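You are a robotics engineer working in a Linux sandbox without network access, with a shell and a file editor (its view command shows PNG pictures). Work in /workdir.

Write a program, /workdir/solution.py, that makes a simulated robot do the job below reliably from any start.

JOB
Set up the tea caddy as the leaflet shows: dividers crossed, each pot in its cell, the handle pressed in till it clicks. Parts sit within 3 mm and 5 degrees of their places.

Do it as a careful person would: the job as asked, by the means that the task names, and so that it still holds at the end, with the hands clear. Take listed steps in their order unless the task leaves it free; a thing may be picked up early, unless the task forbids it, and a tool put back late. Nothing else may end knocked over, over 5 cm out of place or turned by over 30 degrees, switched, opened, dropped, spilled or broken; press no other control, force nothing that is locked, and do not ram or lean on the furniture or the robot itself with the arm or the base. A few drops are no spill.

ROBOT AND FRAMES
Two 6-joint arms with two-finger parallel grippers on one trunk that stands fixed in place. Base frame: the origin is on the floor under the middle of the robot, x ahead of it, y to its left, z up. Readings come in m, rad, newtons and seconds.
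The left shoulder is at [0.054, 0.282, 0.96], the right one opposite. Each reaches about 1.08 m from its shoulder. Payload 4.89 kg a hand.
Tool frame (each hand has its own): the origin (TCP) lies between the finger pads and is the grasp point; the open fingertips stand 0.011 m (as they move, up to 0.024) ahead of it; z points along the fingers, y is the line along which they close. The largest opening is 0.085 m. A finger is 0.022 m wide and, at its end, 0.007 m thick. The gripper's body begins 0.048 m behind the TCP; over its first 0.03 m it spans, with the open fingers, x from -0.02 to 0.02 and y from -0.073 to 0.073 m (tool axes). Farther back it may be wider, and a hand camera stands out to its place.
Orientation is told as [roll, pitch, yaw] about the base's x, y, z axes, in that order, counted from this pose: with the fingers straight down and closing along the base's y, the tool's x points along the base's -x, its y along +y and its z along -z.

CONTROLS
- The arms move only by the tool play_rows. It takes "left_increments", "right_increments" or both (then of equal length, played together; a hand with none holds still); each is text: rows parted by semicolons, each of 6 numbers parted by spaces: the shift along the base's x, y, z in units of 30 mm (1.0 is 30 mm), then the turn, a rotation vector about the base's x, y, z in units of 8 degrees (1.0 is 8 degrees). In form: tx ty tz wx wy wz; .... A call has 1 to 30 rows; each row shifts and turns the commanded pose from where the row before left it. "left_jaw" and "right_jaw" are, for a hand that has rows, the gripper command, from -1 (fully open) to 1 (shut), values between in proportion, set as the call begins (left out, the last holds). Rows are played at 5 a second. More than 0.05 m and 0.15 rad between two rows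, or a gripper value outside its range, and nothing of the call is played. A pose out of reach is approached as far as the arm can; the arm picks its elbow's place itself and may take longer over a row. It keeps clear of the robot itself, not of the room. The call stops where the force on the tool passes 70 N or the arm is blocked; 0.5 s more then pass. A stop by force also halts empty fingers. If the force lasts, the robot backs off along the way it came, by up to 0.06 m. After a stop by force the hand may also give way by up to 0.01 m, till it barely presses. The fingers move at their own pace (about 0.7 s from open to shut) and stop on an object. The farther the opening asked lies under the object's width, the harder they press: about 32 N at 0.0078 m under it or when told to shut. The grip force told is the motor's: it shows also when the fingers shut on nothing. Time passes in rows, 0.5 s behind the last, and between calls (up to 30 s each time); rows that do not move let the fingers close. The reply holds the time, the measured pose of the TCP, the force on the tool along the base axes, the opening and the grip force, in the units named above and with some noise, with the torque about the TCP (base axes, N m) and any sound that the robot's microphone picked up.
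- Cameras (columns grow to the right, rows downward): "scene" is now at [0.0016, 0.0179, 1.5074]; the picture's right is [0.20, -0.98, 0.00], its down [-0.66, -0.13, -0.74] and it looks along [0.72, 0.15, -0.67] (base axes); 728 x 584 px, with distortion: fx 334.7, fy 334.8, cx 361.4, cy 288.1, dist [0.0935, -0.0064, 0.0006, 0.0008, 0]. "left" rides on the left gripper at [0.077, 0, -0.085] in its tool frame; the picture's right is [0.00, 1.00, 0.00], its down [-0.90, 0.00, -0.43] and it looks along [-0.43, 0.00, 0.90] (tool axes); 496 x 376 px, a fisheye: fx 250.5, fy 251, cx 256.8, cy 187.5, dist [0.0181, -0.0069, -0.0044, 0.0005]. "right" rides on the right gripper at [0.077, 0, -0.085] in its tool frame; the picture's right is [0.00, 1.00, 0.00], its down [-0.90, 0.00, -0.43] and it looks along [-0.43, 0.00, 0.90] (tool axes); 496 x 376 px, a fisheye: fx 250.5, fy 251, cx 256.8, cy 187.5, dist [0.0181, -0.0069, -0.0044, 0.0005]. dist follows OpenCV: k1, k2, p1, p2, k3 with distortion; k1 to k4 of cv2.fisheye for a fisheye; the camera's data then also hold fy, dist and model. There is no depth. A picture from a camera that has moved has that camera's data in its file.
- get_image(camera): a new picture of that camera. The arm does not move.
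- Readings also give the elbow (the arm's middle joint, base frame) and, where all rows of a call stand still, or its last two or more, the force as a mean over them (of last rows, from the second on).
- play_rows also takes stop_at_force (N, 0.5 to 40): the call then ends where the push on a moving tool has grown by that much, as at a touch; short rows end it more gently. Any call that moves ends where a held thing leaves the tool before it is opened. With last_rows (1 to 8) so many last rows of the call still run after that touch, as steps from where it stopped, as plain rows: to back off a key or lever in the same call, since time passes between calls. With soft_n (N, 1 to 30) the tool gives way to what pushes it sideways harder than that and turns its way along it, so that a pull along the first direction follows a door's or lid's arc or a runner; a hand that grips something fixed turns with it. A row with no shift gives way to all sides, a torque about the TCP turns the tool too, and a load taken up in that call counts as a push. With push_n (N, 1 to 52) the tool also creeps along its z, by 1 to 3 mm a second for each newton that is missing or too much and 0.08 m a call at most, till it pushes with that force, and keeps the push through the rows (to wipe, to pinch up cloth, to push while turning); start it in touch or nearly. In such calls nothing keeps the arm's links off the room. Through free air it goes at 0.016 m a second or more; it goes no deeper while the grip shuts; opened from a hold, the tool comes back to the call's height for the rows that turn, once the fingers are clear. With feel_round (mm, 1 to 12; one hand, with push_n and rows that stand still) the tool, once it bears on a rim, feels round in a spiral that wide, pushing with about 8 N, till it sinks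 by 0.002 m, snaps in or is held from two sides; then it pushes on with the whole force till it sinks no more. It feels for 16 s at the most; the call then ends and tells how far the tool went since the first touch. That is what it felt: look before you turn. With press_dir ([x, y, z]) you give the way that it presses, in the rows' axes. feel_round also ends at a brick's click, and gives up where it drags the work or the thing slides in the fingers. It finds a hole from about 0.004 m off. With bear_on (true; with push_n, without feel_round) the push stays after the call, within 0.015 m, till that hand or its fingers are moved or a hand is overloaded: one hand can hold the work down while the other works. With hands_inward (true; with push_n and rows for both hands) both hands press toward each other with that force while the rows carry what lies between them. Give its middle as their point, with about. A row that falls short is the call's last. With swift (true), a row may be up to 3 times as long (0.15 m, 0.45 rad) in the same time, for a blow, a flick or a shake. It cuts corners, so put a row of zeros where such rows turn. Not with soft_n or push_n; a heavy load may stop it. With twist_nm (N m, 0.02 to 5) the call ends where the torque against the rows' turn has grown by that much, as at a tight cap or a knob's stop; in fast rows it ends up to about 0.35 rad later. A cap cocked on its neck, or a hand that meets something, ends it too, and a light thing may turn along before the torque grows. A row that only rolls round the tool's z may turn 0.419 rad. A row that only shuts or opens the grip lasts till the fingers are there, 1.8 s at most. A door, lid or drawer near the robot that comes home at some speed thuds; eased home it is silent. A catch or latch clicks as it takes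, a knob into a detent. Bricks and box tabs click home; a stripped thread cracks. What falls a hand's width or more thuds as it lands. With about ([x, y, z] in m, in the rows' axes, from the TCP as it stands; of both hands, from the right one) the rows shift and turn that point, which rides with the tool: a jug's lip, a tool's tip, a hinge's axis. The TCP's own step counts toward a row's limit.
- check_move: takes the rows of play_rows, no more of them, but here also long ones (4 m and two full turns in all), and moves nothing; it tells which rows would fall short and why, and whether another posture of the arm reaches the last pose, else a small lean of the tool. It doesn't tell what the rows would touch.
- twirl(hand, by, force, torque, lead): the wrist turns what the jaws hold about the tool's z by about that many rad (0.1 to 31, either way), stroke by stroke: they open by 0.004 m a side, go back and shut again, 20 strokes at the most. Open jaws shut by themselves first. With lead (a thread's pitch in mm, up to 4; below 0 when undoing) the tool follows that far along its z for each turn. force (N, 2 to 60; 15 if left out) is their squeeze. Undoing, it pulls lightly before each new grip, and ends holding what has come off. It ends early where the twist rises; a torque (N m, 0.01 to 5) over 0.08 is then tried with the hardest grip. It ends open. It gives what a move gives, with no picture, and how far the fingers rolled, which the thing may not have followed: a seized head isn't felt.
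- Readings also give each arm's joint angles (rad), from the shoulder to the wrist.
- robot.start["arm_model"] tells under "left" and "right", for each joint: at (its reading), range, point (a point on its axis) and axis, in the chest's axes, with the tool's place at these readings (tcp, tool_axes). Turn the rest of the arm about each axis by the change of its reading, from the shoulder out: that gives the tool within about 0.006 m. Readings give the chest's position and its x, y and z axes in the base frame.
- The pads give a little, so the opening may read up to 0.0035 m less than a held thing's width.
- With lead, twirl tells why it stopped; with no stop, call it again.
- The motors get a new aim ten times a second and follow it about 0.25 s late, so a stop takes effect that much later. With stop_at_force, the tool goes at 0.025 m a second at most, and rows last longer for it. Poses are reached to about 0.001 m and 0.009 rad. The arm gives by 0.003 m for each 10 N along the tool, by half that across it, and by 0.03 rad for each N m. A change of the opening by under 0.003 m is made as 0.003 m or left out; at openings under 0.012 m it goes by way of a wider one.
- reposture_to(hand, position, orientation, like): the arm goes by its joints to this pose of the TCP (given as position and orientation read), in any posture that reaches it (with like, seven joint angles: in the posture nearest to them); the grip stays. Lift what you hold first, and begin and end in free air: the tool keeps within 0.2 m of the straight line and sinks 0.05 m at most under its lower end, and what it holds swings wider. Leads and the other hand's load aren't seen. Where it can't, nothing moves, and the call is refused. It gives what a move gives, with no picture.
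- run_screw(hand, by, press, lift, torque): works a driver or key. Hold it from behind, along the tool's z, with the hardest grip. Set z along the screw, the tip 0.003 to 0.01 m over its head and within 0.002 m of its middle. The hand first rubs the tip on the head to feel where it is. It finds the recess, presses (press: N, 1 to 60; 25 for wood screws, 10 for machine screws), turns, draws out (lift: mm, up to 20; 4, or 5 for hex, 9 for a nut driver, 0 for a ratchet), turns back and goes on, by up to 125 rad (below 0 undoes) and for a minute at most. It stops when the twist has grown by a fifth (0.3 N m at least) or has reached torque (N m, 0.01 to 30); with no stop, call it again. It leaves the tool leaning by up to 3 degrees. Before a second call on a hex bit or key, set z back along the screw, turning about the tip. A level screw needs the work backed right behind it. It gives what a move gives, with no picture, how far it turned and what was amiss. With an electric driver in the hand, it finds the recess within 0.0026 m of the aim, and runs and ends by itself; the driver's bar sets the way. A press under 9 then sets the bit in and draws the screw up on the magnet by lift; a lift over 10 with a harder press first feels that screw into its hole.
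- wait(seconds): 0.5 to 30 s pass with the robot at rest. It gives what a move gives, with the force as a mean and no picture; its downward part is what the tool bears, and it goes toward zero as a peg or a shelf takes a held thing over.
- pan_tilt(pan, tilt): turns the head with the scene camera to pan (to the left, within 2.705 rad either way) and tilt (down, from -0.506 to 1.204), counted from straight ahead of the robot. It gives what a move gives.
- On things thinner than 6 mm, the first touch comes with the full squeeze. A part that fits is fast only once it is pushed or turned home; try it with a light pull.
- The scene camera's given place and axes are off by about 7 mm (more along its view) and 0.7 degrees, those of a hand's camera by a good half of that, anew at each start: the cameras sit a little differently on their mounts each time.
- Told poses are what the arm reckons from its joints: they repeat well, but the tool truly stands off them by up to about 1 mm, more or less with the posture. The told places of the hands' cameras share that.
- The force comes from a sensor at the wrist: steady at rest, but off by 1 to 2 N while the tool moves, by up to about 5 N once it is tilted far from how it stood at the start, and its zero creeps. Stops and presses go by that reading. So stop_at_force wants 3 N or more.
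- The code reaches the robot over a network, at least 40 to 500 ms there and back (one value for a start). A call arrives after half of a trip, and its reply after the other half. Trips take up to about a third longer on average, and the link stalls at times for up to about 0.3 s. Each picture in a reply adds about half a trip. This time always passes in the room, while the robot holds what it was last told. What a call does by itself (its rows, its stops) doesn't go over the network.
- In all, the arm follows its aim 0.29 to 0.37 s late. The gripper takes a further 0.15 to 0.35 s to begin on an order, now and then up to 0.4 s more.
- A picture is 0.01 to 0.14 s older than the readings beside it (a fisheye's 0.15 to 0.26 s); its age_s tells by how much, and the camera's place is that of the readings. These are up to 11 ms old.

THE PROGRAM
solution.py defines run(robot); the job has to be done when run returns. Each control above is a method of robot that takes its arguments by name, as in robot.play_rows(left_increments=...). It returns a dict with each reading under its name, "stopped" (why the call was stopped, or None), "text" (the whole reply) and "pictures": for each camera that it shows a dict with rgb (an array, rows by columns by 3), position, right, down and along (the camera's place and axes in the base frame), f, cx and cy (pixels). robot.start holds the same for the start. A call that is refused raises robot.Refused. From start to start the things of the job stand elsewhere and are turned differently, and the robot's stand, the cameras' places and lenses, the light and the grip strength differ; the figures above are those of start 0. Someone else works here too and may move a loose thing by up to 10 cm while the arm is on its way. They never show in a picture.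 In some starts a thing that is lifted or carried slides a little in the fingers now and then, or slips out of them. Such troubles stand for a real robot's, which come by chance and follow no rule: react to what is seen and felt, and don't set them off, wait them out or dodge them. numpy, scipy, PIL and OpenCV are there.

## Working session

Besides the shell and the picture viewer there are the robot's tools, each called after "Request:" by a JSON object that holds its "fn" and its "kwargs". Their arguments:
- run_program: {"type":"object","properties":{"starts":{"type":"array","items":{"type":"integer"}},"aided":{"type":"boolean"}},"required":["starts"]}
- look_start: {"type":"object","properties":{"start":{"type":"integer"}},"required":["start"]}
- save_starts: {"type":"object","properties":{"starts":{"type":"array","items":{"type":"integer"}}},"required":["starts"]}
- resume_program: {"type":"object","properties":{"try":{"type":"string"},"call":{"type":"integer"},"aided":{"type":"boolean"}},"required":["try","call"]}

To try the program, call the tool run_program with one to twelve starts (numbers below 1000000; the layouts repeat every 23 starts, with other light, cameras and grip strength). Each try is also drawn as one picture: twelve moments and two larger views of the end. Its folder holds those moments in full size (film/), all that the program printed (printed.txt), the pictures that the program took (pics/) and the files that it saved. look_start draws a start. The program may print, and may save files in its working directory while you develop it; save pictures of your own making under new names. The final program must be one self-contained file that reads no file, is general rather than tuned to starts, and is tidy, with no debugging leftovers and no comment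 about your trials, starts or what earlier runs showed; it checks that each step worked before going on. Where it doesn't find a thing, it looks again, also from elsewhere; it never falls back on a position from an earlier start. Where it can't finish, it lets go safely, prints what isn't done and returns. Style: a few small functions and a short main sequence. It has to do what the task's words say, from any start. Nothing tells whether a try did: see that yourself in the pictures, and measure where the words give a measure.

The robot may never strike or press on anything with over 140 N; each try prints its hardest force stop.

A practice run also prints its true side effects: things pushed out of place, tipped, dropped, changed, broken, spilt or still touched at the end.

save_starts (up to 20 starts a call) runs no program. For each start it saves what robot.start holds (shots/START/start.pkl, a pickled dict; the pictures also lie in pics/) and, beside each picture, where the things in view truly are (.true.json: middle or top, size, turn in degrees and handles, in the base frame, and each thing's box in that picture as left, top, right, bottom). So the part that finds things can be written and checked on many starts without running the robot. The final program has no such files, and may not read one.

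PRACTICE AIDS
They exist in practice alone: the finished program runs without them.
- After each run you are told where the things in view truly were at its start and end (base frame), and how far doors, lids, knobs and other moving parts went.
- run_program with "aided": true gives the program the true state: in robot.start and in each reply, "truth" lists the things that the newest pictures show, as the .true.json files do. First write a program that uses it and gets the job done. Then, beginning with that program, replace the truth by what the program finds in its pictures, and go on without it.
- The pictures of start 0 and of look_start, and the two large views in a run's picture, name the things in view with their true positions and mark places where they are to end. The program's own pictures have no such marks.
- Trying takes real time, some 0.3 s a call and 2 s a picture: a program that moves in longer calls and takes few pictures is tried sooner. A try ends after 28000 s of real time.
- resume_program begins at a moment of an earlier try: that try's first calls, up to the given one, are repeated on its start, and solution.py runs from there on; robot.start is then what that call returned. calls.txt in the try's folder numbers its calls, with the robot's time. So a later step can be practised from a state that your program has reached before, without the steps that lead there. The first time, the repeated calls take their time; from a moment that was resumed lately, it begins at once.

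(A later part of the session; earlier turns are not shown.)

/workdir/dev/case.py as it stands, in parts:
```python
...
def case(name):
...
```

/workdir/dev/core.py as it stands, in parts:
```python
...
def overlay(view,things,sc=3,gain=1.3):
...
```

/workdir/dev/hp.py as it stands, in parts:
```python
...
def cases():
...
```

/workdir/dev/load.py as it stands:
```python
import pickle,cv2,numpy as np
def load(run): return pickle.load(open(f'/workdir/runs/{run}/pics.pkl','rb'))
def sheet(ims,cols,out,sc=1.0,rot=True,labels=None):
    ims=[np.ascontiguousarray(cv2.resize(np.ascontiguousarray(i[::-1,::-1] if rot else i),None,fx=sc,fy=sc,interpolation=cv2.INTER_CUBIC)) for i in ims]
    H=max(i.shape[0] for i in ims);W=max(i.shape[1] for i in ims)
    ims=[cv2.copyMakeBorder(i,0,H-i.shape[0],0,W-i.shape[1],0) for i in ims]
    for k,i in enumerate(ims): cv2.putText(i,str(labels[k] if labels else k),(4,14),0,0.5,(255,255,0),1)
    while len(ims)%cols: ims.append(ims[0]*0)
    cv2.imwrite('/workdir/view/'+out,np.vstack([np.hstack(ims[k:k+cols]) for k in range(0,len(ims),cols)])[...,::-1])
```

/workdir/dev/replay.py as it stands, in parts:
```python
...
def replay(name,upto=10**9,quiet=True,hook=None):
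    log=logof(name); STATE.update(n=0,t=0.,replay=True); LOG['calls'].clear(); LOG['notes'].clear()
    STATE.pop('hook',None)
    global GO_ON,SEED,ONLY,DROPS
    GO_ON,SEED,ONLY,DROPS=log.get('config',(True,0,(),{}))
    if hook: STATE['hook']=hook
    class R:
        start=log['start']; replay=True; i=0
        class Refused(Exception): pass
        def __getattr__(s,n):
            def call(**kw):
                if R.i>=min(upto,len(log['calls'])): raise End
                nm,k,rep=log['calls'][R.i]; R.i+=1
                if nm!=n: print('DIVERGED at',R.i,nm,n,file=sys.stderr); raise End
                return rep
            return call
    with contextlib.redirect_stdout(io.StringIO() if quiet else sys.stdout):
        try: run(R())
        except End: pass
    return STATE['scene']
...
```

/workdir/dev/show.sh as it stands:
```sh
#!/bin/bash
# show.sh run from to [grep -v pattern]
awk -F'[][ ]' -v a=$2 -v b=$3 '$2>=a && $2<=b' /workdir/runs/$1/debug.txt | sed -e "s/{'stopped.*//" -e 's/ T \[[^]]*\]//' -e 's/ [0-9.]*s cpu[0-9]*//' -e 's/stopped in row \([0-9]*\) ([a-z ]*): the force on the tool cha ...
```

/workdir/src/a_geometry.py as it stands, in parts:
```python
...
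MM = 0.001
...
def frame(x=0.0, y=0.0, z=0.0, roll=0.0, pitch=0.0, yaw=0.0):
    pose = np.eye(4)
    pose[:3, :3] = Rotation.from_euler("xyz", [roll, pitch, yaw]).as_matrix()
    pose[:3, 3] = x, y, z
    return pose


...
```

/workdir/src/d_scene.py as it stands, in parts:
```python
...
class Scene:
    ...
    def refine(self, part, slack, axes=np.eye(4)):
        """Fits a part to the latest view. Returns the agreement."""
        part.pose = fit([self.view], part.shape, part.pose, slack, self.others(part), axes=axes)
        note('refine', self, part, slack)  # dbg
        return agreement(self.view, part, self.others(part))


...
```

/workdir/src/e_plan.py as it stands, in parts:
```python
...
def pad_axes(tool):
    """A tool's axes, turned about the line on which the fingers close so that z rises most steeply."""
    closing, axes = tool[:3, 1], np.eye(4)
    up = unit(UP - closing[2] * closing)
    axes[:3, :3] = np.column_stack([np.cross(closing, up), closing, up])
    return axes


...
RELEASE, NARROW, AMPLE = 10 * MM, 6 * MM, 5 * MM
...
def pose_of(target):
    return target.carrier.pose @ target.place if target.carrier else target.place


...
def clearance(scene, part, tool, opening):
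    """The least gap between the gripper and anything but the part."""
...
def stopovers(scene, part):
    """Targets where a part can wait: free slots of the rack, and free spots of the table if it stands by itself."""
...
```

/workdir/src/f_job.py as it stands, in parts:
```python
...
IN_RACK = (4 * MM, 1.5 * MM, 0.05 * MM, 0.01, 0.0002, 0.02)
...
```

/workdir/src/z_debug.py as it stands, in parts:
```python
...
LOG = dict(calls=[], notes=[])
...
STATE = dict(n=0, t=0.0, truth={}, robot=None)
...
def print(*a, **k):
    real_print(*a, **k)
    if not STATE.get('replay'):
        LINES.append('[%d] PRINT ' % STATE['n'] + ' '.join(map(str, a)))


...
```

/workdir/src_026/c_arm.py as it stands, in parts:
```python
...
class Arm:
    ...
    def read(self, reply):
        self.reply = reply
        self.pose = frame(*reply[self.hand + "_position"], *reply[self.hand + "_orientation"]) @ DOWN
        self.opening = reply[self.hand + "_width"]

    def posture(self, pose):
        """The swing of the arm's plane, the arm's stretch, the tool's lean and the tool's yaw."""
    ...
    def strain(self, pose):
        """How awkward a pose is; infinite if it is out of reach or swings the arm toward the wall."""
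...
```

```bash
cd /workdir && W=215 dev/show.sh 029_start47 99 111 | grep -v "go l.*w [0-9.]* 0\.[0-9] *$"; echo ...; W=215 dev/show.sh 029_start47 126 162
```

```text
[99]   go l (796.7 348.9 790.1 | 6.22 0.39 -6.12) err [-1.  0.  1.] [-1.  0. -1.] F [-0.5, 1.6, 0.8] w 5.0 33.3   
[99] gripped second short divider w 5.0
[100]   go l (857.7 146.3 869.1 | 0.00 0.00 -80.87) err [-0.3  0.1  0.1] [-5.  1.  7.] F [-0.2, 0.8, -0.2] w 4.7 33.3   
[101]   match cardamom pot r0.02 0.68 (657.6 180.9 739.9 | 0.00 0.00 -3.62) d [-3.1 -0.4 -0.1]
[101]   match ginger pot r0.02 0.70 (659.3 82.8 740.1 | 0.00 0.00 3.71) d [-1.9  0.7  0.1]
[101]   match caddy r0.02 0.79 (828.5 140.5 740.4 | -0.00 -0.00 9.11) d [-0.2 -0.3  0.4]
[101]   held second short divider (858.0 145.5 826.1 | -0.17 -0.29 -80.31) tool (-0.8 -0.6 43.1 | 0.05 0.00 -0.19) pick 0 [0.78, 0.71, 0.67, 0.74, 0.64, 0.6, 0.67, 0.64, 0.59, 0.71, 0.68, 0.66]
[102]   go l (856.9 145.9 853.1 | 0.05 0.00 -81.08) err [-0.1 -0.   0.2] [ 5. -5. -6.] F [0.0, 0.1, 0.4] w 4.7 33.9   
[103]   match caddy r0.02 0.78 (828.7 140.8 740.2 | -0.00 -0.00 9.11) d [0.3 0.3 0.2]
[103]   held second short divider (857.9 145.5 810.2 | 0.33 0.23 -81.15) tool (-0.8 -0.8 43.1 | 0.07 0.00 -0.27) pick 0 [0.77, 0.72, 0.65, 0.77, 0.68, 0.63, 0.68, 0.67, 0.62, 0.61, 0.64, 0.67]
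[104]   go l (857.0 146.1 853.1 | 0.07 0.00 -81.17) err [-0.6 -0.2  0.4] [3. 4. 2.] F [0.0, 0.6, 0.1] w 4.7 33.2   
[105]   go l (857.0 146.1 853.1 | 0.07 0.00 -81.17) err [ 0.6 -0.3  0.2] [-4.  3. -2.] F [-0.2, 0.6, 0.7] w 4.7 33.2   
[106]   go l (857.0 146.1 853.1 | 0.07 0.00 -81.17) err [ 0.2 -0.3 -0.3] [ 1. -4.  3.] F [-0.1, 0.3, 0.2] w 4.7 33.5   
[107]   go l (857.0 146.1 853.1 | 0.07 0.00 -81.17) err [ 0.1 -0.3 -0. ] [ 1. -4. -2.] F [0.4, 0.6, 0.3] w 4.7 33.4   
[108]   go l (857.1 145.9 793.1 | 0.21 0.00 -81.25) err [-0.4 -0.   0.2] [ 0. -1. -1.] F [0.2, 0.4, 1.2] w 4.7 33.4 {'stop_at_force': 4}  
[109]   go l (857.1 145.9 787.1 | 0.21 0.00 -81.25) err [-0.3 -0.1  6.1] [ 2. -1. -1.] F [0.2, 0.5, 1.9] w 4.7 33.2 {'stop_at_force': 4} TOUCH
[109] lowered to 0.1 mm over its seat
...
[126]   match rack r0.02 0.62 (800.2 379.4 739.9 | 0.00 0.00 -6.39) d [ 0.6  0.3 -0.1]
[126]   refine handle 0.88 (793.4 318.7 747.5 | 0.00 -0.03 -6.40) local (0.0 -61.0 7.5 | 0.00 -0.03 -0.00)
[126] PLAN long divider ('left cost 0.55 w 5', '(0.0 3.8 42.0 | -6.00 0.00 0.00)')
[127]   go l (802.6 400.7 853.8 | -6.00 -0.00 -6.39) err [-0.8  0.3 -0.4] [-1.  0. -1.] F [0.9, 0.0, 0.3] w 17.6 0.0   
[128]   match rack r0.02 0.54 (800.4 379.0 740.4 | -0.00 0.00 -6.39) d [ 0.2 -0.3  0.4]
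[128]   refine long divider 0.46 (814.2 390.6 748.0 | 2.20 -0.00 -6.39) local (12.4 13.0 8.0 | 2.20 -0.00 0.00)
[129]   go l (815.0 397.0 855.0 | -3.80 -0.00 -6.39) err [ 0.4 -0.1  0.2] [-1.  3.  2.] F [0.2, 0.2, 0.2] w 17.6 0.1   
[130]   go l (815.0 397.0 855.0 | -3.80 -0.00 -6.39) err [ 0.2 -0.2 -0.1] [-1.  3. -0.] F [0.8, 0.5, 0.1] w 17.6 0.1   
[131]   go l (814.6 392.6 790.1 | -3.86 0.11 -6.41) err [ 0.3 -0.5 -0.1] [-0.  1. -0.] F [0.1, 0.5, 0.3] w 17.6 0.0 {'stop_at_force': 5}  
[132]   go l (814.6 392.6 790.1 | -3.86 0.11 -6.41) err [ 0.2 -0.6  0. ] [-0.  1. -0.] F [0.3, -0.2, 0.2] w 4.7 33.1   
[132] gripped long divider w 4.7
[133]   go l (829.0 140.7 868.1 | 0.00 0.00 9.10) err [-0.3 -0.4 -0. ] [-4. -6.  2.] F [0.2, 0.6, -0.2] w 4.7 33.0   
[134]   match rack r0.02 0.60 (799.2 380.9 740.3 | -0.00 -0.00 -6.00) d [-1.2  1.9  0.3]
[134]   match caddy r0.02 0.78 (828.9 140.5 740.1 | 0.00 0.00 9.04) d [ 0.3 -0.2  0.1]
[134]   held long divider (828.6 139.7 822.0 | -0.53 -0.29 9.39) tool (0.4 0.1 46.1 | 0.24 0.00 -0.16) pick 3 [0.69, 0.6, 0.56, 0.73, 0.63, 0.58, 0.7, 0.63, 0.57, 0.66, 0.61, 0.58]
[135]   go l (829.3 140.7 856.1 | 0.24 0.00 8.88) err [0.6 0.  0.2] [6. 3. 0.] F [0.0, 0.5, 0.6] w 4.7 32.9   
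[136]   match coffee pot r0.02 0.62 (845.8 -91.2 740.1 | 0.00 -0.00 11.44) d [ 1.1 -1.9  0.1]
[136]   match caddy r0.02 0.78 (828.9 140.5 740.2 | -0.00 0.00 9.06) d [ 0.  -0.   0.2]
[136]   held long divider (829.4 140.7 810.2 | 0.28 0.11 9.11) tool (0.4 0.2 46.1 | 0.35 0.00 -0.23) pick 0 [0.8, 0.71, 0.66, 0.72, 0.65, 0.61, 0.67, 0.63, 0.61, 0.62, 0.6, 0.61]
[137]   go l (829.3 140.7 856.1 | 0.35 0.00 8.82) err [-0.8 -0.2  0.1] [3. 0. 1.] F [0.1, 0.4, 0.3] w 4.7 33.0   
[138]   go l (829.3 140.7 856.1 | 0.35 0.00 8.82) err [ 0.6 -0.1 -0.5] [-6. -1.  0.] F [0.2, 0.4, -0.4] w 4.7 33.0   
[139]   go l (829.3 140.7 856.1 | 0.35 0.00 8.82) err [ 0.4 -0.1  0.3] [ 3. -2.  1.] F [0.2, -0.1, 0.2] w 4.7 33.1   
[140]   go l (829.6 140.6 797.8 | 0.46 -0.07 8.86) err [-0.4 -0.  35.5] [-0.  8.  1.] F [0.0, -0.1, 0.2] w 4.7 32.7 {'stop_at_force': 4} TOUCH
[140] lowered to 37.2 mm over its seat
[141]   go l (829.2 140.6 833.3 | 0.52 0.40 8.94) err [  1.5  -0.1 -15.2] [-12.  81.  -6.] F [-0.1, 0.4, 1.7] w 4.7 32.9 {'push_n': 6, 'feel_round': 2, 'press_dir': [0, 0, -1]} stopped in row 2 (left hand): it sank 
[141] lowered to 22.0 mm over its seat
[142]   go l (830.7 140.5 818.1 | 0.52 5.10 8.59) err [ 2.5  1.2 -1.1] [  0.  -3. -14.] F [-0.6, -0.3, 6.4] w 5.0 32.9 {'push_n': 6, 'feel_round': 3, 'press_dir': [0, 0, -1]}  {'the left tool went since the first to
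[142] lowered to 20.9 mm over its seat
[143]   go l (829.4 140.2 872.1 | 0.35 0.00 8.82) err [ 0.3 -0.1 -2.4] [-2.  5. 17.] F [0.6, 0.0, -0.2] w 4.7 33.1   
[144]   match caddy r0.02 0.79 (828.1 140.7 740.1 | -0.00 0.00 8.87) d [-0.9  0.2  0.1]
[144]   held long divider (829.0 140.2 823.6 | -0.05 0.29 9.99) tool (0.4 -0.3 46.1 | 0.34 0.00 -0.19) pick 0 [0.72, 0.63, 0.64, 0.66, 0.57, 0.59, 0.64, 0.56, 0.59, 0.63, 0.53, 0.57]
[145]   go l (828.5 140.5 856.1 | 0.34 0.00 8.68) err [-0.4  0.7 -1.3] [-1. -0.  6.] F [0.2, 0.5, 0.3] w 4.7 33.0   
[146]   match caddy r0.02 0.75 (828.0 140.6 740.3 | -0.00 0.00 8.84) d [-0.1 -0.1  0.3]
[146]   held long divider (827.7 141.3 808.7 | -0.02 -0.00 9.23) tool (0.4 -0.1 46.1 | 0.31 0.00 -0.24) pick 0 [0.75, 0.68, 0.67, 0.68, 0.6, 0.64, 0.65, 0.57, 0.63, 0.63, 0.53, 0.63]
[147]   go l (828.4 140.5 856.1 | 0.31 0.00 8.61) err [-0.1 -0.  -0.2] [-0. -0.  4.] F [0.3, -0.2, -0.1] w 4.7 32.8   
[148]   go l (828.4 140.5 856.1 | 0.31 0.00 8.61) err [-0. -0. -0.] [-0. -2. -0.] F [0.4, 0.0, 0.6] w 4.7 32.8   
[149]   go l (828.4 140.5 796.1 | 0.29 -0.07 8.60) err [ 0.3 -0.1 26.3] [-0. -1. -0.] F [-0.2, 0.3, -0.2] w 4.7 33.2 {'stop_at_force': 4} TOUCH
[149] lowered to 26.3 mm over its seat
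[150]   go l (828.7 140.4 822.4 | 0.29 -0.11 8.59) err [ 0.6  0.1 -5.6] [ 2. 16. -7.] F [0.7, 1.4, 4.9] w 4.7 33.2 {'push_n': 6, 'feel_round': 2, 'press_dir': [0, 0, -1]}  {'the left tool went since the first touch'
[150] lowered to 20.7 mm over its seat
[151]   go l (829.3 140.5 816.8 | 0.52 0.80 8.19) err [ 1.5 -0.5 -1.2] [ -6.  -3. -50.] F [0.3, -0.9, 7.8] w 5.0 32.8 {'push_n': 6, 'feel_round': 3, 'press_dir': [0, 0, -1]}  {'the left tool went since the first tou
[151] lowered to 19.5 mm over its seat
[152]   go l (828.5 140.1 872.1 | 0.31 0.00 8.61) err [-0.9  0.4 -4.3] [ 2.  9. 19.] F [0.6, 0.2, -0.3] w 4.7 33.2   
[153]   match caddy r0.02 0.75 (824.5 140.0 740.0 | -0.00 0.00 6.98) d [-3.5 -0.6  0. ]
[153]   held long divider (826.7 140.6 821.7 | 0.20 0.52 9.88) tool (0.4 -0.1 46.1 | 0.32 -0.00 -0.19) pick 0 [0.69, 0.6, 0.64, 0.62, 0.54, 0.58, 0.62, 0.53, 0.59, 0.64, 0.53, 0.58]
[154]   go l (825.0 139.9 856.1 | 0.32 -0.00 6.79) err [-0.4  0.2 -1.7] [3. 4. 4.] F [0.1, 0.0, 0.1] w 4.7 33.3   
[155]   match caddy r0.02 0.72 (824.4 140.1 740.1 | 0.00 0.00 6.97) d [-0.1  0.1  0.1]
[155]   held long divider (824.0 140.3 808.3 | 0.18 0.23 7.22) tool (0.4 -0.1 46.1 | 0.33 -0.00 -0.23) pick 0 [0.69, 0.63, 0.64, 0.63, 0.54, 0.6, 0.62, 0.52, 0.61, 0.62, 0.52, 0.6]
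[156]   go l (824.9 140.0 856.1 | 0.33 -0.00 6.73) err [-0.1  0.1 -0.6] [3. 2. 2.] F [-0.1, 0.0, -0.3] w 4.7 32.9   
[157]   go l (824.9 140.0 856.1 | 0.33 -0.00 6.73) err [-0.1  0.1 -0.2] [-3. -5. -1.] F [0.4, -0.2, -0.3] w 4.7 33.3   
[158]   go l (824.9 140.0 856.1 | 0.33 -0.00 6.73) err [-0.1  0.1 -0. ] [-4.  5. -1.] F [0.4, 0.3, 0.0] w 4.7 34.0   
[159]   go l (824.9 140.0 856.1 | 0.33 -0.00 6.73) err [-0.1  0.1  0.2] [ 1. -2. -1.] F [0.5, 0.2, -0.1] w 4.7 32.8   
[160]   go l (824.8 140.1 797.8 | 0.38 -0.07 6.71) err [ 0.4 -0.2 18.8] [-1.  8. -0.] F [0.3, 0.3, 1.4] w 4.7 33.2 {'stop_at_force': 4} TOUCH
[160] lowered to 20.5 mm over its seat
[161]   go l (825.2 139.9 816.6 | 0.40 0.40 6.70) err [-0.5 -0.1 -0.3] [  5. -13.  36.] F [1.3, 1.8, 5.0] w 5.0 33.1 {'push_n': 6, 'feel_round': 2, 'press_dir': [0, 0, -1]}  {'the left tool went since the first touc
[161] lowered to 20.2 mm over its seat
[162]   go l (824.7 139.8 816.3 | 0.57 -0.40 8.77) err [ 0.4 -0.6 -0.3] [ 4.  3. 55.] F [3.1, 3.2, 7.0] w 4.7 33.0 {'push_n': 6, 'feel_round': 3, 'press_dir': [0, 0, -1]}  {'the left tool went since the first touch'
[162] lowered to 19.9 mm over its seat
[162] PRINT Trying again: the long divider did not go in.
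```

```bash
cd /workdir/dev && sed -i "s/    global GO_ON,SEED,ONLY,DROPS/    global GO_ON,SEED,ONLY,DROPS,RESUME/; s/^    if hook: STATE/    RESUME=__import__('os').environ.get('RESUME')\n    if hook: STATE/" replay.py && cat > w1.py <<'EOF'
from replay import *
import copy
def hook(kind,*a):
    sc=STATE['scene']
    if kind=='view' and STATE['n'] in (128,136,146,155,163):
        v=a[0]; idx={id(t):i for i,t in enumerate(sc.things+list(sc.arms))}
        pickle.dump(dict(start=LOG['start'],snap=dict(things=[(idx.get(id(t.carrier)),t.seat,t.local.copy()) for t in sc.things],arms=[(a.correction.copy(),a.calibrated,a.swing_limit) for a in sc.arms],spread=sc.spread.points),part=4,pose=sc.things[4].pose,views=[(v.picture,v.opening)],reply=sc.left.reply),open('/tmp/w_%d.pkl'%STATE['n'],'wb'))
sc=replay('029_start47',164,hook=hook)
part=sc.parts[2]; arm=sc.left
st=stopovers(sc,part); print(st)
for t in st:
    for turn in part.shape.turns:
        hand=pose_of(t)@frame(yaw=turn)@inv(part.local)
        print(arm.strain(hand),np.degrees(arm.posture(hand)[0]),np.degrees(arm.swing_limit),clearance(sc,part,hand,arm.held_width+RELEASE))
EOF
RESUME=027_start47_0061 timeout 550 python w1.py
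```

```text
[Target(carrier=<replay.Thing object at 0x7fec170534d0>, place=array([[1.   , 0.   , 0.   , 0.   ],
       [0.   , 1.   , 0.   , 0.011],
       [0.   , 0.   , 1.   , 0.008],
       [0.   , 0.   , 0.   , 1.   ]]), depth=0.0), Target(carrier=<replay.Thing object at 0x7fec170534d0>, place=array([[ 1.   ,  0.   ,  0.   ,  0.   ],
       [ 0.   ,  1.   ,  0.   , -0.024],
       [ 0.   ,  0.   ,  1.   ,  0.008],
       [ 0.   ,  0.   ,  0.   ,  1.   ]]), depth=0.0)]
0.014565487784490145 8.09242024876054 12.45618879705026 -0.0008834959097766132
inf 8.282686838294422 12.45618879705026 -0.00046099742075292674
0.01138050452436314 5.4071016285856635 12.45618879705026 -0.004074225968172168
inf 5.596721687509361 12.45618879705026 -0.004195327370375399
```

```bash
cd /workdir/dev && for n in 128 136 146 155 163; do cp /tmp/w_$n.pkl ../cases/w_$n.pkl; done; cat > w2.py <<'EOF'
from case import *
from PIL import Image
ims=[]
for n in ('w_128','w_136','w_146'):
    d=pickle.load(open(f'/workdir/cases/{n}.pkl','rb'))
    sc,part,views,d=case(n); sc.left.read(d['reply']); part.carrier=(sc.things+list(sc.arms))[d['snap']['things'][4][0]]; part.local=d['snap']['things'][4][2]
    v=sc.view=views[0]; p0=part.pose; out=[]
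    for dx in range(-12,25,3):
        part.pose=p0@frame(dx*MM)
        if n=='w_128':
            s=sc.refine(part,IN_RACK,part.pose); out.append('%d: %.2f x %.1f y %.1f roll %.1f'%(dx,s,*part.local[:2,3]*1e3,np.degrees(np.arcsin(part.local[2,1]))))
        else:
            s=sc.refine(part,(4*MM,0.5*MM,0.02*MM,0.004,0.0003,0.006),pad_axes(sc.left.pose)); out.append('%d: %.2f x %.1f'%(dx,s,(inv(p0)@part.pose)[0,3]*1e3))
    print(n,*out,sep=' | '); part.pose=p0
    ims.append(overlay(v,[part],sc=2)[150:650,200:800])
Image.fromarray(np.hstack(ims)).save('/workdir/view/cases.png')
EOF
python w2.py
```

```text
cp: cannot stat '/tmp/w_163.pkl': No such file or directory
Traceback (most recent call last):
  File "/workdir/dev/w2.py", line 6, in <module>
    sc,part,views,d=case(n); sc.left.read(d['reply']); part.carrier=(sc.things+list(sc.arms))[d['snap']['things'][4][0]]; part.local=d['snap']['things'][4][2]
                    ~~~~^^^
  File "/workdir/dev/case.py", line 6, in case
    sc=Scene(R); allc=sc.things+list(sc.arms)
  File "/workdir/src/d_scene.py", line 17, in __init__
    self.left, self.right = self.arms = Arm(robot, "left"), Arm(robot, "right")
                                        ~~~^^^^^^^^^^^^^^^
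  File "/workdir/src/c_arm.py", line 13, in __init__
    self.mount = inv(self.pose) @ View(robot.start["pictures"][hand]).told
                                       ~~~~~~~~~~~~~~~~~~~~~~~^^^^^^
KeyError: 'left'
```

View /workdir/view/cases.png

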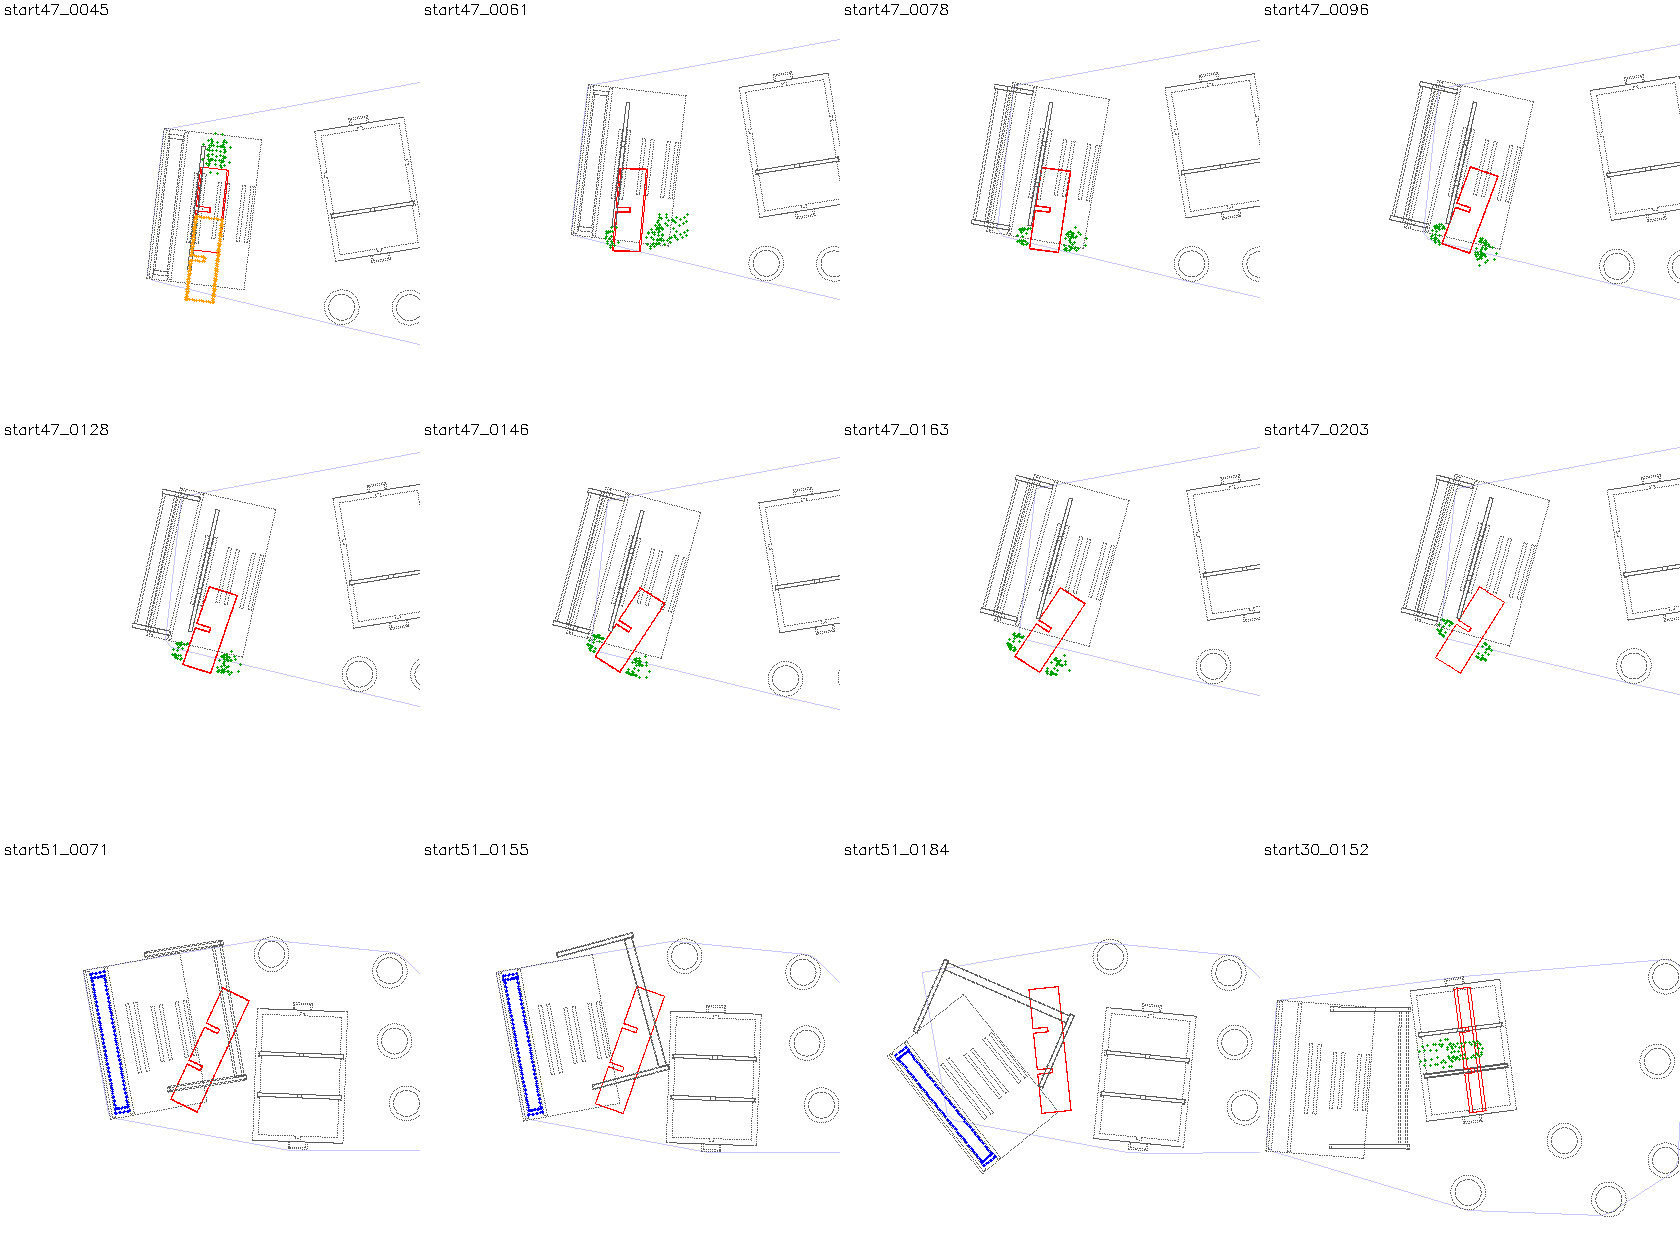

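```bash
cd /workdir; ls; cat build.sh; wc -l src/*; cat src/a_geometry.py
```

```text
build.sh
cases
dev
pics
runs
shots
solution.py
src
src_008
src_016
src_018
src_022
src_024
src_026
start0
view
#!/bin/bash
# build.sh [final | 'python config line']
cd /workdir
if [ "$1" = final ]; then cat src/[a-y]_*.py | grep -v '# dbg$' > solution.py; else cat src/[a-z]_*.py | sed "s/^#CONFIG/$1/" > solution.py; fi
python -m py_compile solution.py && wc -l solution.py; rm -rf __pycache__
  336 src/a_geometry.py
  384 src/b_vision.py
  104 src/c_arm.py
  216 src/d_scene.py
  363 src/e_plan.py
  268 src/f_job.py
  218 src/z_debug.py
 1889 total
"""Sets up the tea caddy as its leaflet shows: dividers, pots, handle.

Every thing is a small solid model whose outline is fitted to the edges in the hand
cameras' pictures. Poses are 4 x 4 matrices; lengths are in m unless they carry MM.
"""
import collections
import contextlib
import functools
import itertools

import cv2
import numpy as np
from numpy.linalg import inv, norm
from scipy import ndimage
from scipy.spatial import ConvexHull
from scipy.spatial.transform import Rotation

MM = 0.001
DEG = np.pi / 180
TABLE_HEIGHT = 0.74
UP, DOWN = np.array([0.0, 0.0, 1.0]), np.diag([-1.0, 1.0, -1.0, 1.0])


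class Stuck(Exception):
    """A step that could not be done."""


class Mishap(Exception):
    """A step that went wrong and can be tried again."""


# ---------------------------------------------------------------- poses and shapes

def frame(x=0.0, y=0.0, z=0.0, roll=0.0, pitch=0.0, yaw=0.0):
    pose = np.eye(4)
    pose[:3, :3] = Rotation.from_euler("xyz", [roll, pitch, yaw]).as_matrix()
    pose[:3, 3] = x, y, z
    return pose


def apply(pose, points):
    return np.asarray(points) @ pose[:3, :3].T + pose[:3, 3]


def shifted(pose, shift, turn):
    """A pose after a shift and a turn (a rotation vector), both in the base's axes."""
    result = frame(*pose[:3, 3] + shift)
    result[:3, :3] = Rotation.from_rotvec(turn).as_matrix() @ pose[:3, :3]
    return result


def raised(pose, by):
    return frame(z=by) @ pose


def heading(pose):
    return np.arctan2(pose[1, 0], pose[0, 0])


def on_table(pose):
    return frame(*pose[:2, 3], TABLE_HEIGHT, yaw=heading(pose))


def tilt(pose):
    return np.arccos(np.clip(pose[2, 2], -1, 1))


def turn_between(a, b):
    return Rotation.from_matrix(b[:3, :3] @ a[:3, :3].T).as_rotvec()


def wrap(angle):
    return (angle + np.pi) % (2 * np.pi) - np.pi


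def unit(vectors):
    return vectors / (norm(vectors, axis=-1, keepdims=True) + 1e-12)


def cost_of(option):
    return option[0]


def grid(radius, step):
    """Level offsets that cover a square."""
    ticks = np.arange(-round(radius / step), round(radius / step) + 1) * step
    return np.array([(x, y, 0.0) for x in ticks for y in ticks])


def box(x0, x1, y0, y1, z0, z1, mirror=""):
    """A box given in mm, with its mirror images in x and y if asked."""
    boxes = [np.array([[x0, y0, z0], [x1, y1, z1]]) * MM]
    for axis in mirror:
        flip = np.where(np.arange(3) == "xy".index(axis), -1, 1)
        boxes += [np.sort(b * flip, axis=0) for b in boxes]
    return boxes


class Blocks:
    """A shape made of boxes, alike after each of its `turns` about z. Its `core` shows its colour."""

    def __init__(self, boxes, core=None, turns=(0.0, np.pi), step=2.5 * MM):
        self.boxes, self.turns = np.array(boxes), turns
        self.middle = (self.boxes.min((0, 1)) + self.boxes.max((0, 1))) / 2
        low, high = np.swapaxes(core or boxes, 0, 1)
        self.core = np.vstack([low + share * (high - low) for share in (0.2, 0.4, 0.6, 0.8)])
        points, tangents = [], []
        for (start, end), axis in itertools.product(self.boxes, range(3)):
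            along, a, b = np.roll(np.eye(3), -axis, axis=0)
            size = end - start
            count = max(1, int(size[axis] / step))
            line = start + np.outer((np.arange(count) + 0.5) / count, along * size)
            edges = np.vstack([line + (i * a + j * b) * size for i in (0, 1) for j in (0, 1)])
            filled = sum(self.distance(edges + 0.2 * MM * (i * a + j * b)) < 0
                         for i in (-1, 1) for j in (-1, 1))
            points.append(edges[filled % 2 == 1])
            tangents.append(np.tile(along, (len(points[-1]), 1)))
        self.points, self.tangents = np.vstack(points), np.vstack(tangents)

    def inner(self):
        """Points 2 mm under the surface."""
        return Blocks(self.boxes + [[2 * MM], [-2 * MM]]).points[::3]

    def distance(self, points):
        beyond = np.maximum(self.boxes[:, 0] - points[:, None], points[:, None] - self.boxes[:, 1])
        return (norm(np.maximum(beyond, 0), axis=2) + np.minimum(beyond.max(2), 0)).min(1)

    def hides(self, eye, points):
        rays = (points - eye + 1e-9)[:, None]
        a, b = (self.boxes[:, 0] + 1e-5 - eye) / rays, (self.boxes[:, 1] - 1e-5 - eye) / rays
        enter, leave = np.minimum(a, b).max(2), np.maximum(a, b).min(2)
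        return ((enter < leave) & (leave > 0) & (enter < 1 - MM / norm(rays, axis=2))).any(1)

    def outline(self, eye, stride=1):
        seen = ~self.hides(eye, self.points[::stride])
        return self.points[::stride][seen], self.tangents[::stride][seen]


class Pot:
    """A round body with a narrower cap."""
    DRUMS = np.array([[24.8, 2, 47], [18.55, 57, 73.1]]) * MM
    SOLIDS = np.array([[24.3, 2, 46.6], [21.0, 46, 52], [18.15, 52, 72.7]]) * MM
    turns, middle = np.arange(24) * 15 * DEG, 37 * MM * UP

    def __init__(self):
        around = np.arange(60) * 6 * DEG
        ring = np.column_stack([np.cos(around), np.sin(around), np.zeros(60)])
        self.points = np.vstack([ring * r + [0, 0, z] for r, *ends in self.DRUMS for z in ends])
        self.tangents = np.tile(np.cross([0, 0, 1], ring), (4, 1))
        self.core = np.vstack([ring[::10] * r * MM + [0, 0, z * MM]
                               for r, z in ((6, 72), (14, 72), (14, 62), (21, 50))])
        self.inner = self.middle + 0.9 * (self.points - self.middle)

    def distance(self, points):
        radial, z = norm(points[:, :2], axis=1)[:, None], points[:, 2:]
        radius, low, high = self.SOLIDS.T
        return np.maximum(radial - radius, np.maximum(low - z, z - high)).min(1) - 0.7 * MM

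    def hides(self, eye, points):
        rays = points - eye + 1e-9
        radius, low, high = self.SOLIDS.T
        flat = (rays[:, :2] ** 2).sum(1)[:, None]
        nearest = -(rays[:, :2] @ eye[:2])[:, None] / flat
        half = np.sqrt(np.maximum(nearest ** 2 - (eye[:2] @ eye[:2] - radius ** 2) / flat, 0))
        a, b = (low - eye[2]) / rays[:, 2:], (high - eye[2]) / rays[:, 2:]
        enter = np.maximum(nearest - half, np.minimum(a, b))
        leave = np.minimum(nearest + half, np.maximum(a, b))
        return ((enter < leave) & (leave > 0) & (enter < 1)).any(1)

    def outline(self, eye, stride=1):
        points, tangents = [self.points], [self.tangents]
        for (radius, low, high), side in itertools.product(self.DRUMS, (-1, 1)):
            at = np.arctan2(eye[1], eye[0]) + side * np.arccos(min(1, radius / norm(eye[:2])))
            points.append([(radius * np.cos(at), radius * np.sin(at), z)
                           for z in np.arange(low + 2 * MM, high, 2.5 * MM)])
            tangents.append(np.tile([0.0, 0.0, 1.0], (len(points[-1]), 1)))
        points, tangents = np.vstack(points)[::stride], np.vstack(tangents)[::stride]
        seen = ~self.hides(eye, points)
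        return points[seen], tangents[seen]


def fingertip(opening):
    """How far the fingertips stand ahead of the TCP at this opening."""
    return np.sqrt(0.0575 ** 2 - (opening / 2 - 0.0057) ** 2) - 0.0332


@functools.lru_cache(maxsize=None)
def gripper(opening_mm, margin=0.0):
    """Fingers, linkages, palm and camera in the tool frame, grown sideways by a margin."""
    half, tip = opening_mm / 2, fingertip(opening_mm * MM) / MM
    swing = 0.8 * (1 - opening_mm / 85)
    knuckle = (30.6 + 31.7 * np.cos(swing - 0.12), -83.1 + 31.7 * np.sin(swing - 0.12))
    boxes = (box(-11, 11, half, half + 7, tip - 38, tip, "y")
             + box(-8, 8, half + 7, half + 13, tip - 45, tip - 6, "y")
             + box(-10, 10, half + 7, half + 25, tip - 56, tip - 38, "y")
             + box(-18, 18, -32, 32, -80, -49) + box(-36, 36, -38, 38, -290, -78)
             + box(-54, -30, -20, 20, -100, -60) + box(68, 102, -15, 15, -115, -84))
    for depth, start, end in ((14, (half + 25.5, tip - 51), knuckle),
                              (19.5, (half + 7.5, tip - 44.5), (13.2, -77))):
        for y, z in np.linspace(start, end, 6):
            boxes += box(-depth, depth, y - 6, y + 6, z - 6, z + 6, "y")
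    return Blocks(np.array(boxes) + np.outer([-1, 1], [margin, margin, 0]), step=10 * MM)


# ---------------------------------------------------------------- the kit and the leaflet
# Each shape has x along its length and z up from its foot.

CADDY = Blocks(box(-94, 94, -64.5, 64.5, 0, 10.3) + box(-94, 94, 60.5, 64.5, 10.3, 52, "y")
               + box(90, 94, -60.5, 60.5, 10.3, 52, "x") + box(32.8, 90, 56.5, 60.5, 10.3, 52, "xy")
               + box(-26.2, 26.2, 56.5, 60.5, 10.3, 52, "y") + box(86, 90, 3.3, 56.5, 10.3, 52, "xy")
               + box(102, 104.2, -13.5, 13.5, 14, 46, "x") + box(94, 102, 11.2, 13.5, 14, 46, "xy"))
RIM = box(0, 90, 59, 62, 49, 51, "xy") + box(88.5, 91.5, -60, 60, 49, 51, "x")
SHORT = Blocks(box(-59.5, 59.5, -2.5, 2.5, 0, 21) + box(3.3, 59.5, -2.5, 2.5, 21, 42, "x"), step=1.2 * MM)
LONG = Blocks(box(-89, 89, -2.5, 2.5, 21, 42) + box(-26.2, 26.2, -2.5, 2.5, 0, 21)
              + box(32.8, 89, -2.5, 2.5, 0, 21, "x"), step=1.2 * MM)
HANDLE = Blocks(box(95, 101, -10, 10, 0, 112, "x") + box(-95, 95, -8.85, 8.85, 98.7, 109.6), step=2 * MM)
RACK = Blocks(box(-108, 108, -70, 70, 0, 8)
              + [b + [0, y * MM, 0] for y, length, gap in ((-59, 40, 3.7), (-24, 40, 3.7), (11, 50, 3.7), (51, 106, 11.2))
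                 for b in box(-length, length, gap, gap + 4.5, 8, 19.5, "y")], turns=(0.0,))
POT = Pot()

# How a standing shape is gripped from above: its width there, the opening to take it, the
# fingertips' height on it, how deep it goes into the caddy, and the places to grip along it.
Handling = collections.namedtuple("Handling", "width opening tips depth places")
HANDLING = {shape: Handling(*np.array(sizes) * MM, np.array(places) * MM) for shape, sizes, places in (
    (SHORT, (5, 18, 18, 42), (0, 20, -20)),
    (LONG, (5, 18, 18, 42), (0, 55, -55)),
    (HANDLE, (18, 36, 88, 28.5), (0, 30, -30)),
    (POT, (37.4, 58, 58, 42), (0,)))}

# How a fallen shape can be pinched, the surest way first: the axis along which the fingers close,
# the width there, the places in x (either side) and z, and how far the fingertips go past them (mm).
PINCHES = {
    SHORT: (("y", 5, (20, 48), (10, 32), (12, 4)), ("z", 42, (16, 44), (21,), (7, 4.5, 1.5, -0.5))),
    LONG: (("y", 5, (0, 50, 77), (10, 32), (12, 4)), ("z", 42, (0, 48, 72), (21,), (7, 4.5, 1.5, -0.5))),
    HANDLE: (("y", 18, (0, 45, 75), (104,), (14, 4)), ("z", 16, (0, 40, 70), (104,), (8, 3)),
             ("x", 6, (98,), (20, 55, 80), (8, 3))),
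    POT: (("y", 49.4, (0,), (14, 32), (14, 5)), ("y", 37.4, (0,), (66,), (12, 5)), ("z", 73.6, (0,), (37,), (8, -8))),
}

# Colours against the table's: log of red / green, of blue / green and of brightness; then their spreads.
COLOURS = {
    "oak": ((0.16, -0.42, -0.5), (0.1, 0.2, 0.7)),
    "beech": ((0.3, -0.35, -0.7), (0.12, 0.2, 0.7)),
    "walnut": ((0.28, -0.2, -1.5), (0.17, 0.22, 0.7)),
    "red": ((0.95, -0.05, -0.85), (0.35, 0.25, 0.7)),
    "white": ((-0.04, 0.1, -0.05), (0.08, 0.12, 0.5)),
    "green": ((-0.7, -0.45, -0.8), (0.25, 0.2, 0.7)),
    "yellow": ((0.17, -1.25, -0.4), (0.12, 0.5, 0.7)),
    "black": ((-0.04, 0.12, -1.45), (0.12, 0.17, 0.55)),
    "blue": ((-0.52, 0.62, -0.65), (0.25, 0.25, 0.7)),
}


class Thing:
    """A shape with its pose. It moves with its `carrier`: the rack, the caddy, an arm or none.

    `home` is its place in the caddy, `slot` its place in the rack, and `seat` the place that it
    is meant to have on its carrier. While it isn't found, it counts as far below the floor.
    """

    def __init__(self, name, shape, colour, home=None, slot=None):
        self.name, self.shape, self.colour, self.home, self.slot = name, shape, colour, home, slot
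        self.carrier, self.seat, self.local = None, np.eye(4), frame(z=-9)

    @property
    def pose(self):
        return self.carrier.pose @ self.local if self.carrier else self.local

    @pose.setter
    def pose(self, pose):
        self.local = inv(self.carrier.pose) @ pose if self.carrier else pose

    @property
    def middle(self):
        return apply(self.pose, self.shape.middle)

    @property
    def stands(self):
        """Whether it stands upright on the table."""
        return tilt(self.pose) < 3 * DEG and abs(self.pose[2, 3] - TABLE_HEIGHT) < 5 * MM

    def ride(self, carrier):
        pose, self.carrier = self.pose, carrier
        self.pose = pose

    @contextlib.contextmanager
    def supposed(self, pose):
        """Gives the thing another pose for a while."""
        known, self.pose = self.local, pose
        yield
        self.local = known

    @property
    def points(self):
        return apply(self.pose, self.shape.points[::1 + len(self.shape.points) // 250])

    def hides(self, eye, points):
        into = inv(self.pose)
        return self.shape.hides(apply(into, eye), apply(into, points))

    def distance(self, points):
        return self.shape.distance(apply(inv(self.pose), points))

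    def gap(self, other):
        return min(self.distance(other.points).min(), other.distance(self.points).min())

    def covers(self, other):
        return self.hides(other.middle + 100 * UP, apply(other.pose, other.shape.inner)).sum() > 2

    def misfit(self, pose):
        """How far the thing reaches out of the room that it would take up at this pose."""
        return self.shape.distance(apply(inv(pose), self.points)).max()


def leaflet():
    """The parts in the leaflet's order. The caddy's lettered front faces its -y."""
    def home(x, y, z=10, yaw=0.0):
        return frame(x * MM, y * MM, z * MM, yaw=yaw)

    def slot(y):
        return frame(0, y * MM, 8 * MM)

    return [
        Thing("first short divider", SHORT, "walnut", home(-29.5, 0, yaw=90 * DEG), slot(-59)),
        Thing("second short divider", SHORT, "walnut", home(29.5, 0, yaw=90 * DEG), slot(-24)),
        Thing("long divider", LONG, "walnut", home(0, 0), slot(11)),
        Thing("cardamom pot", POT, "green", home(59, 29.5)),
        Thing("sugar pot", POT, "white", home(0, 29.5)),
        Thing("tea pot", POT, "red", home(-59, 29.5)),
        Thing("milk powder pot", POT, "blue", home(59, -29.5)),
        Thing("coffee pot", POT, "black", home(0, -29.5)),
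        Thing("ginger pot", POT, "yellow", home(-59, -29.5)),
        Thing("handle", HANDLE, "walnut", home(0, 0, 17.5), slot(51)),
    ]
```

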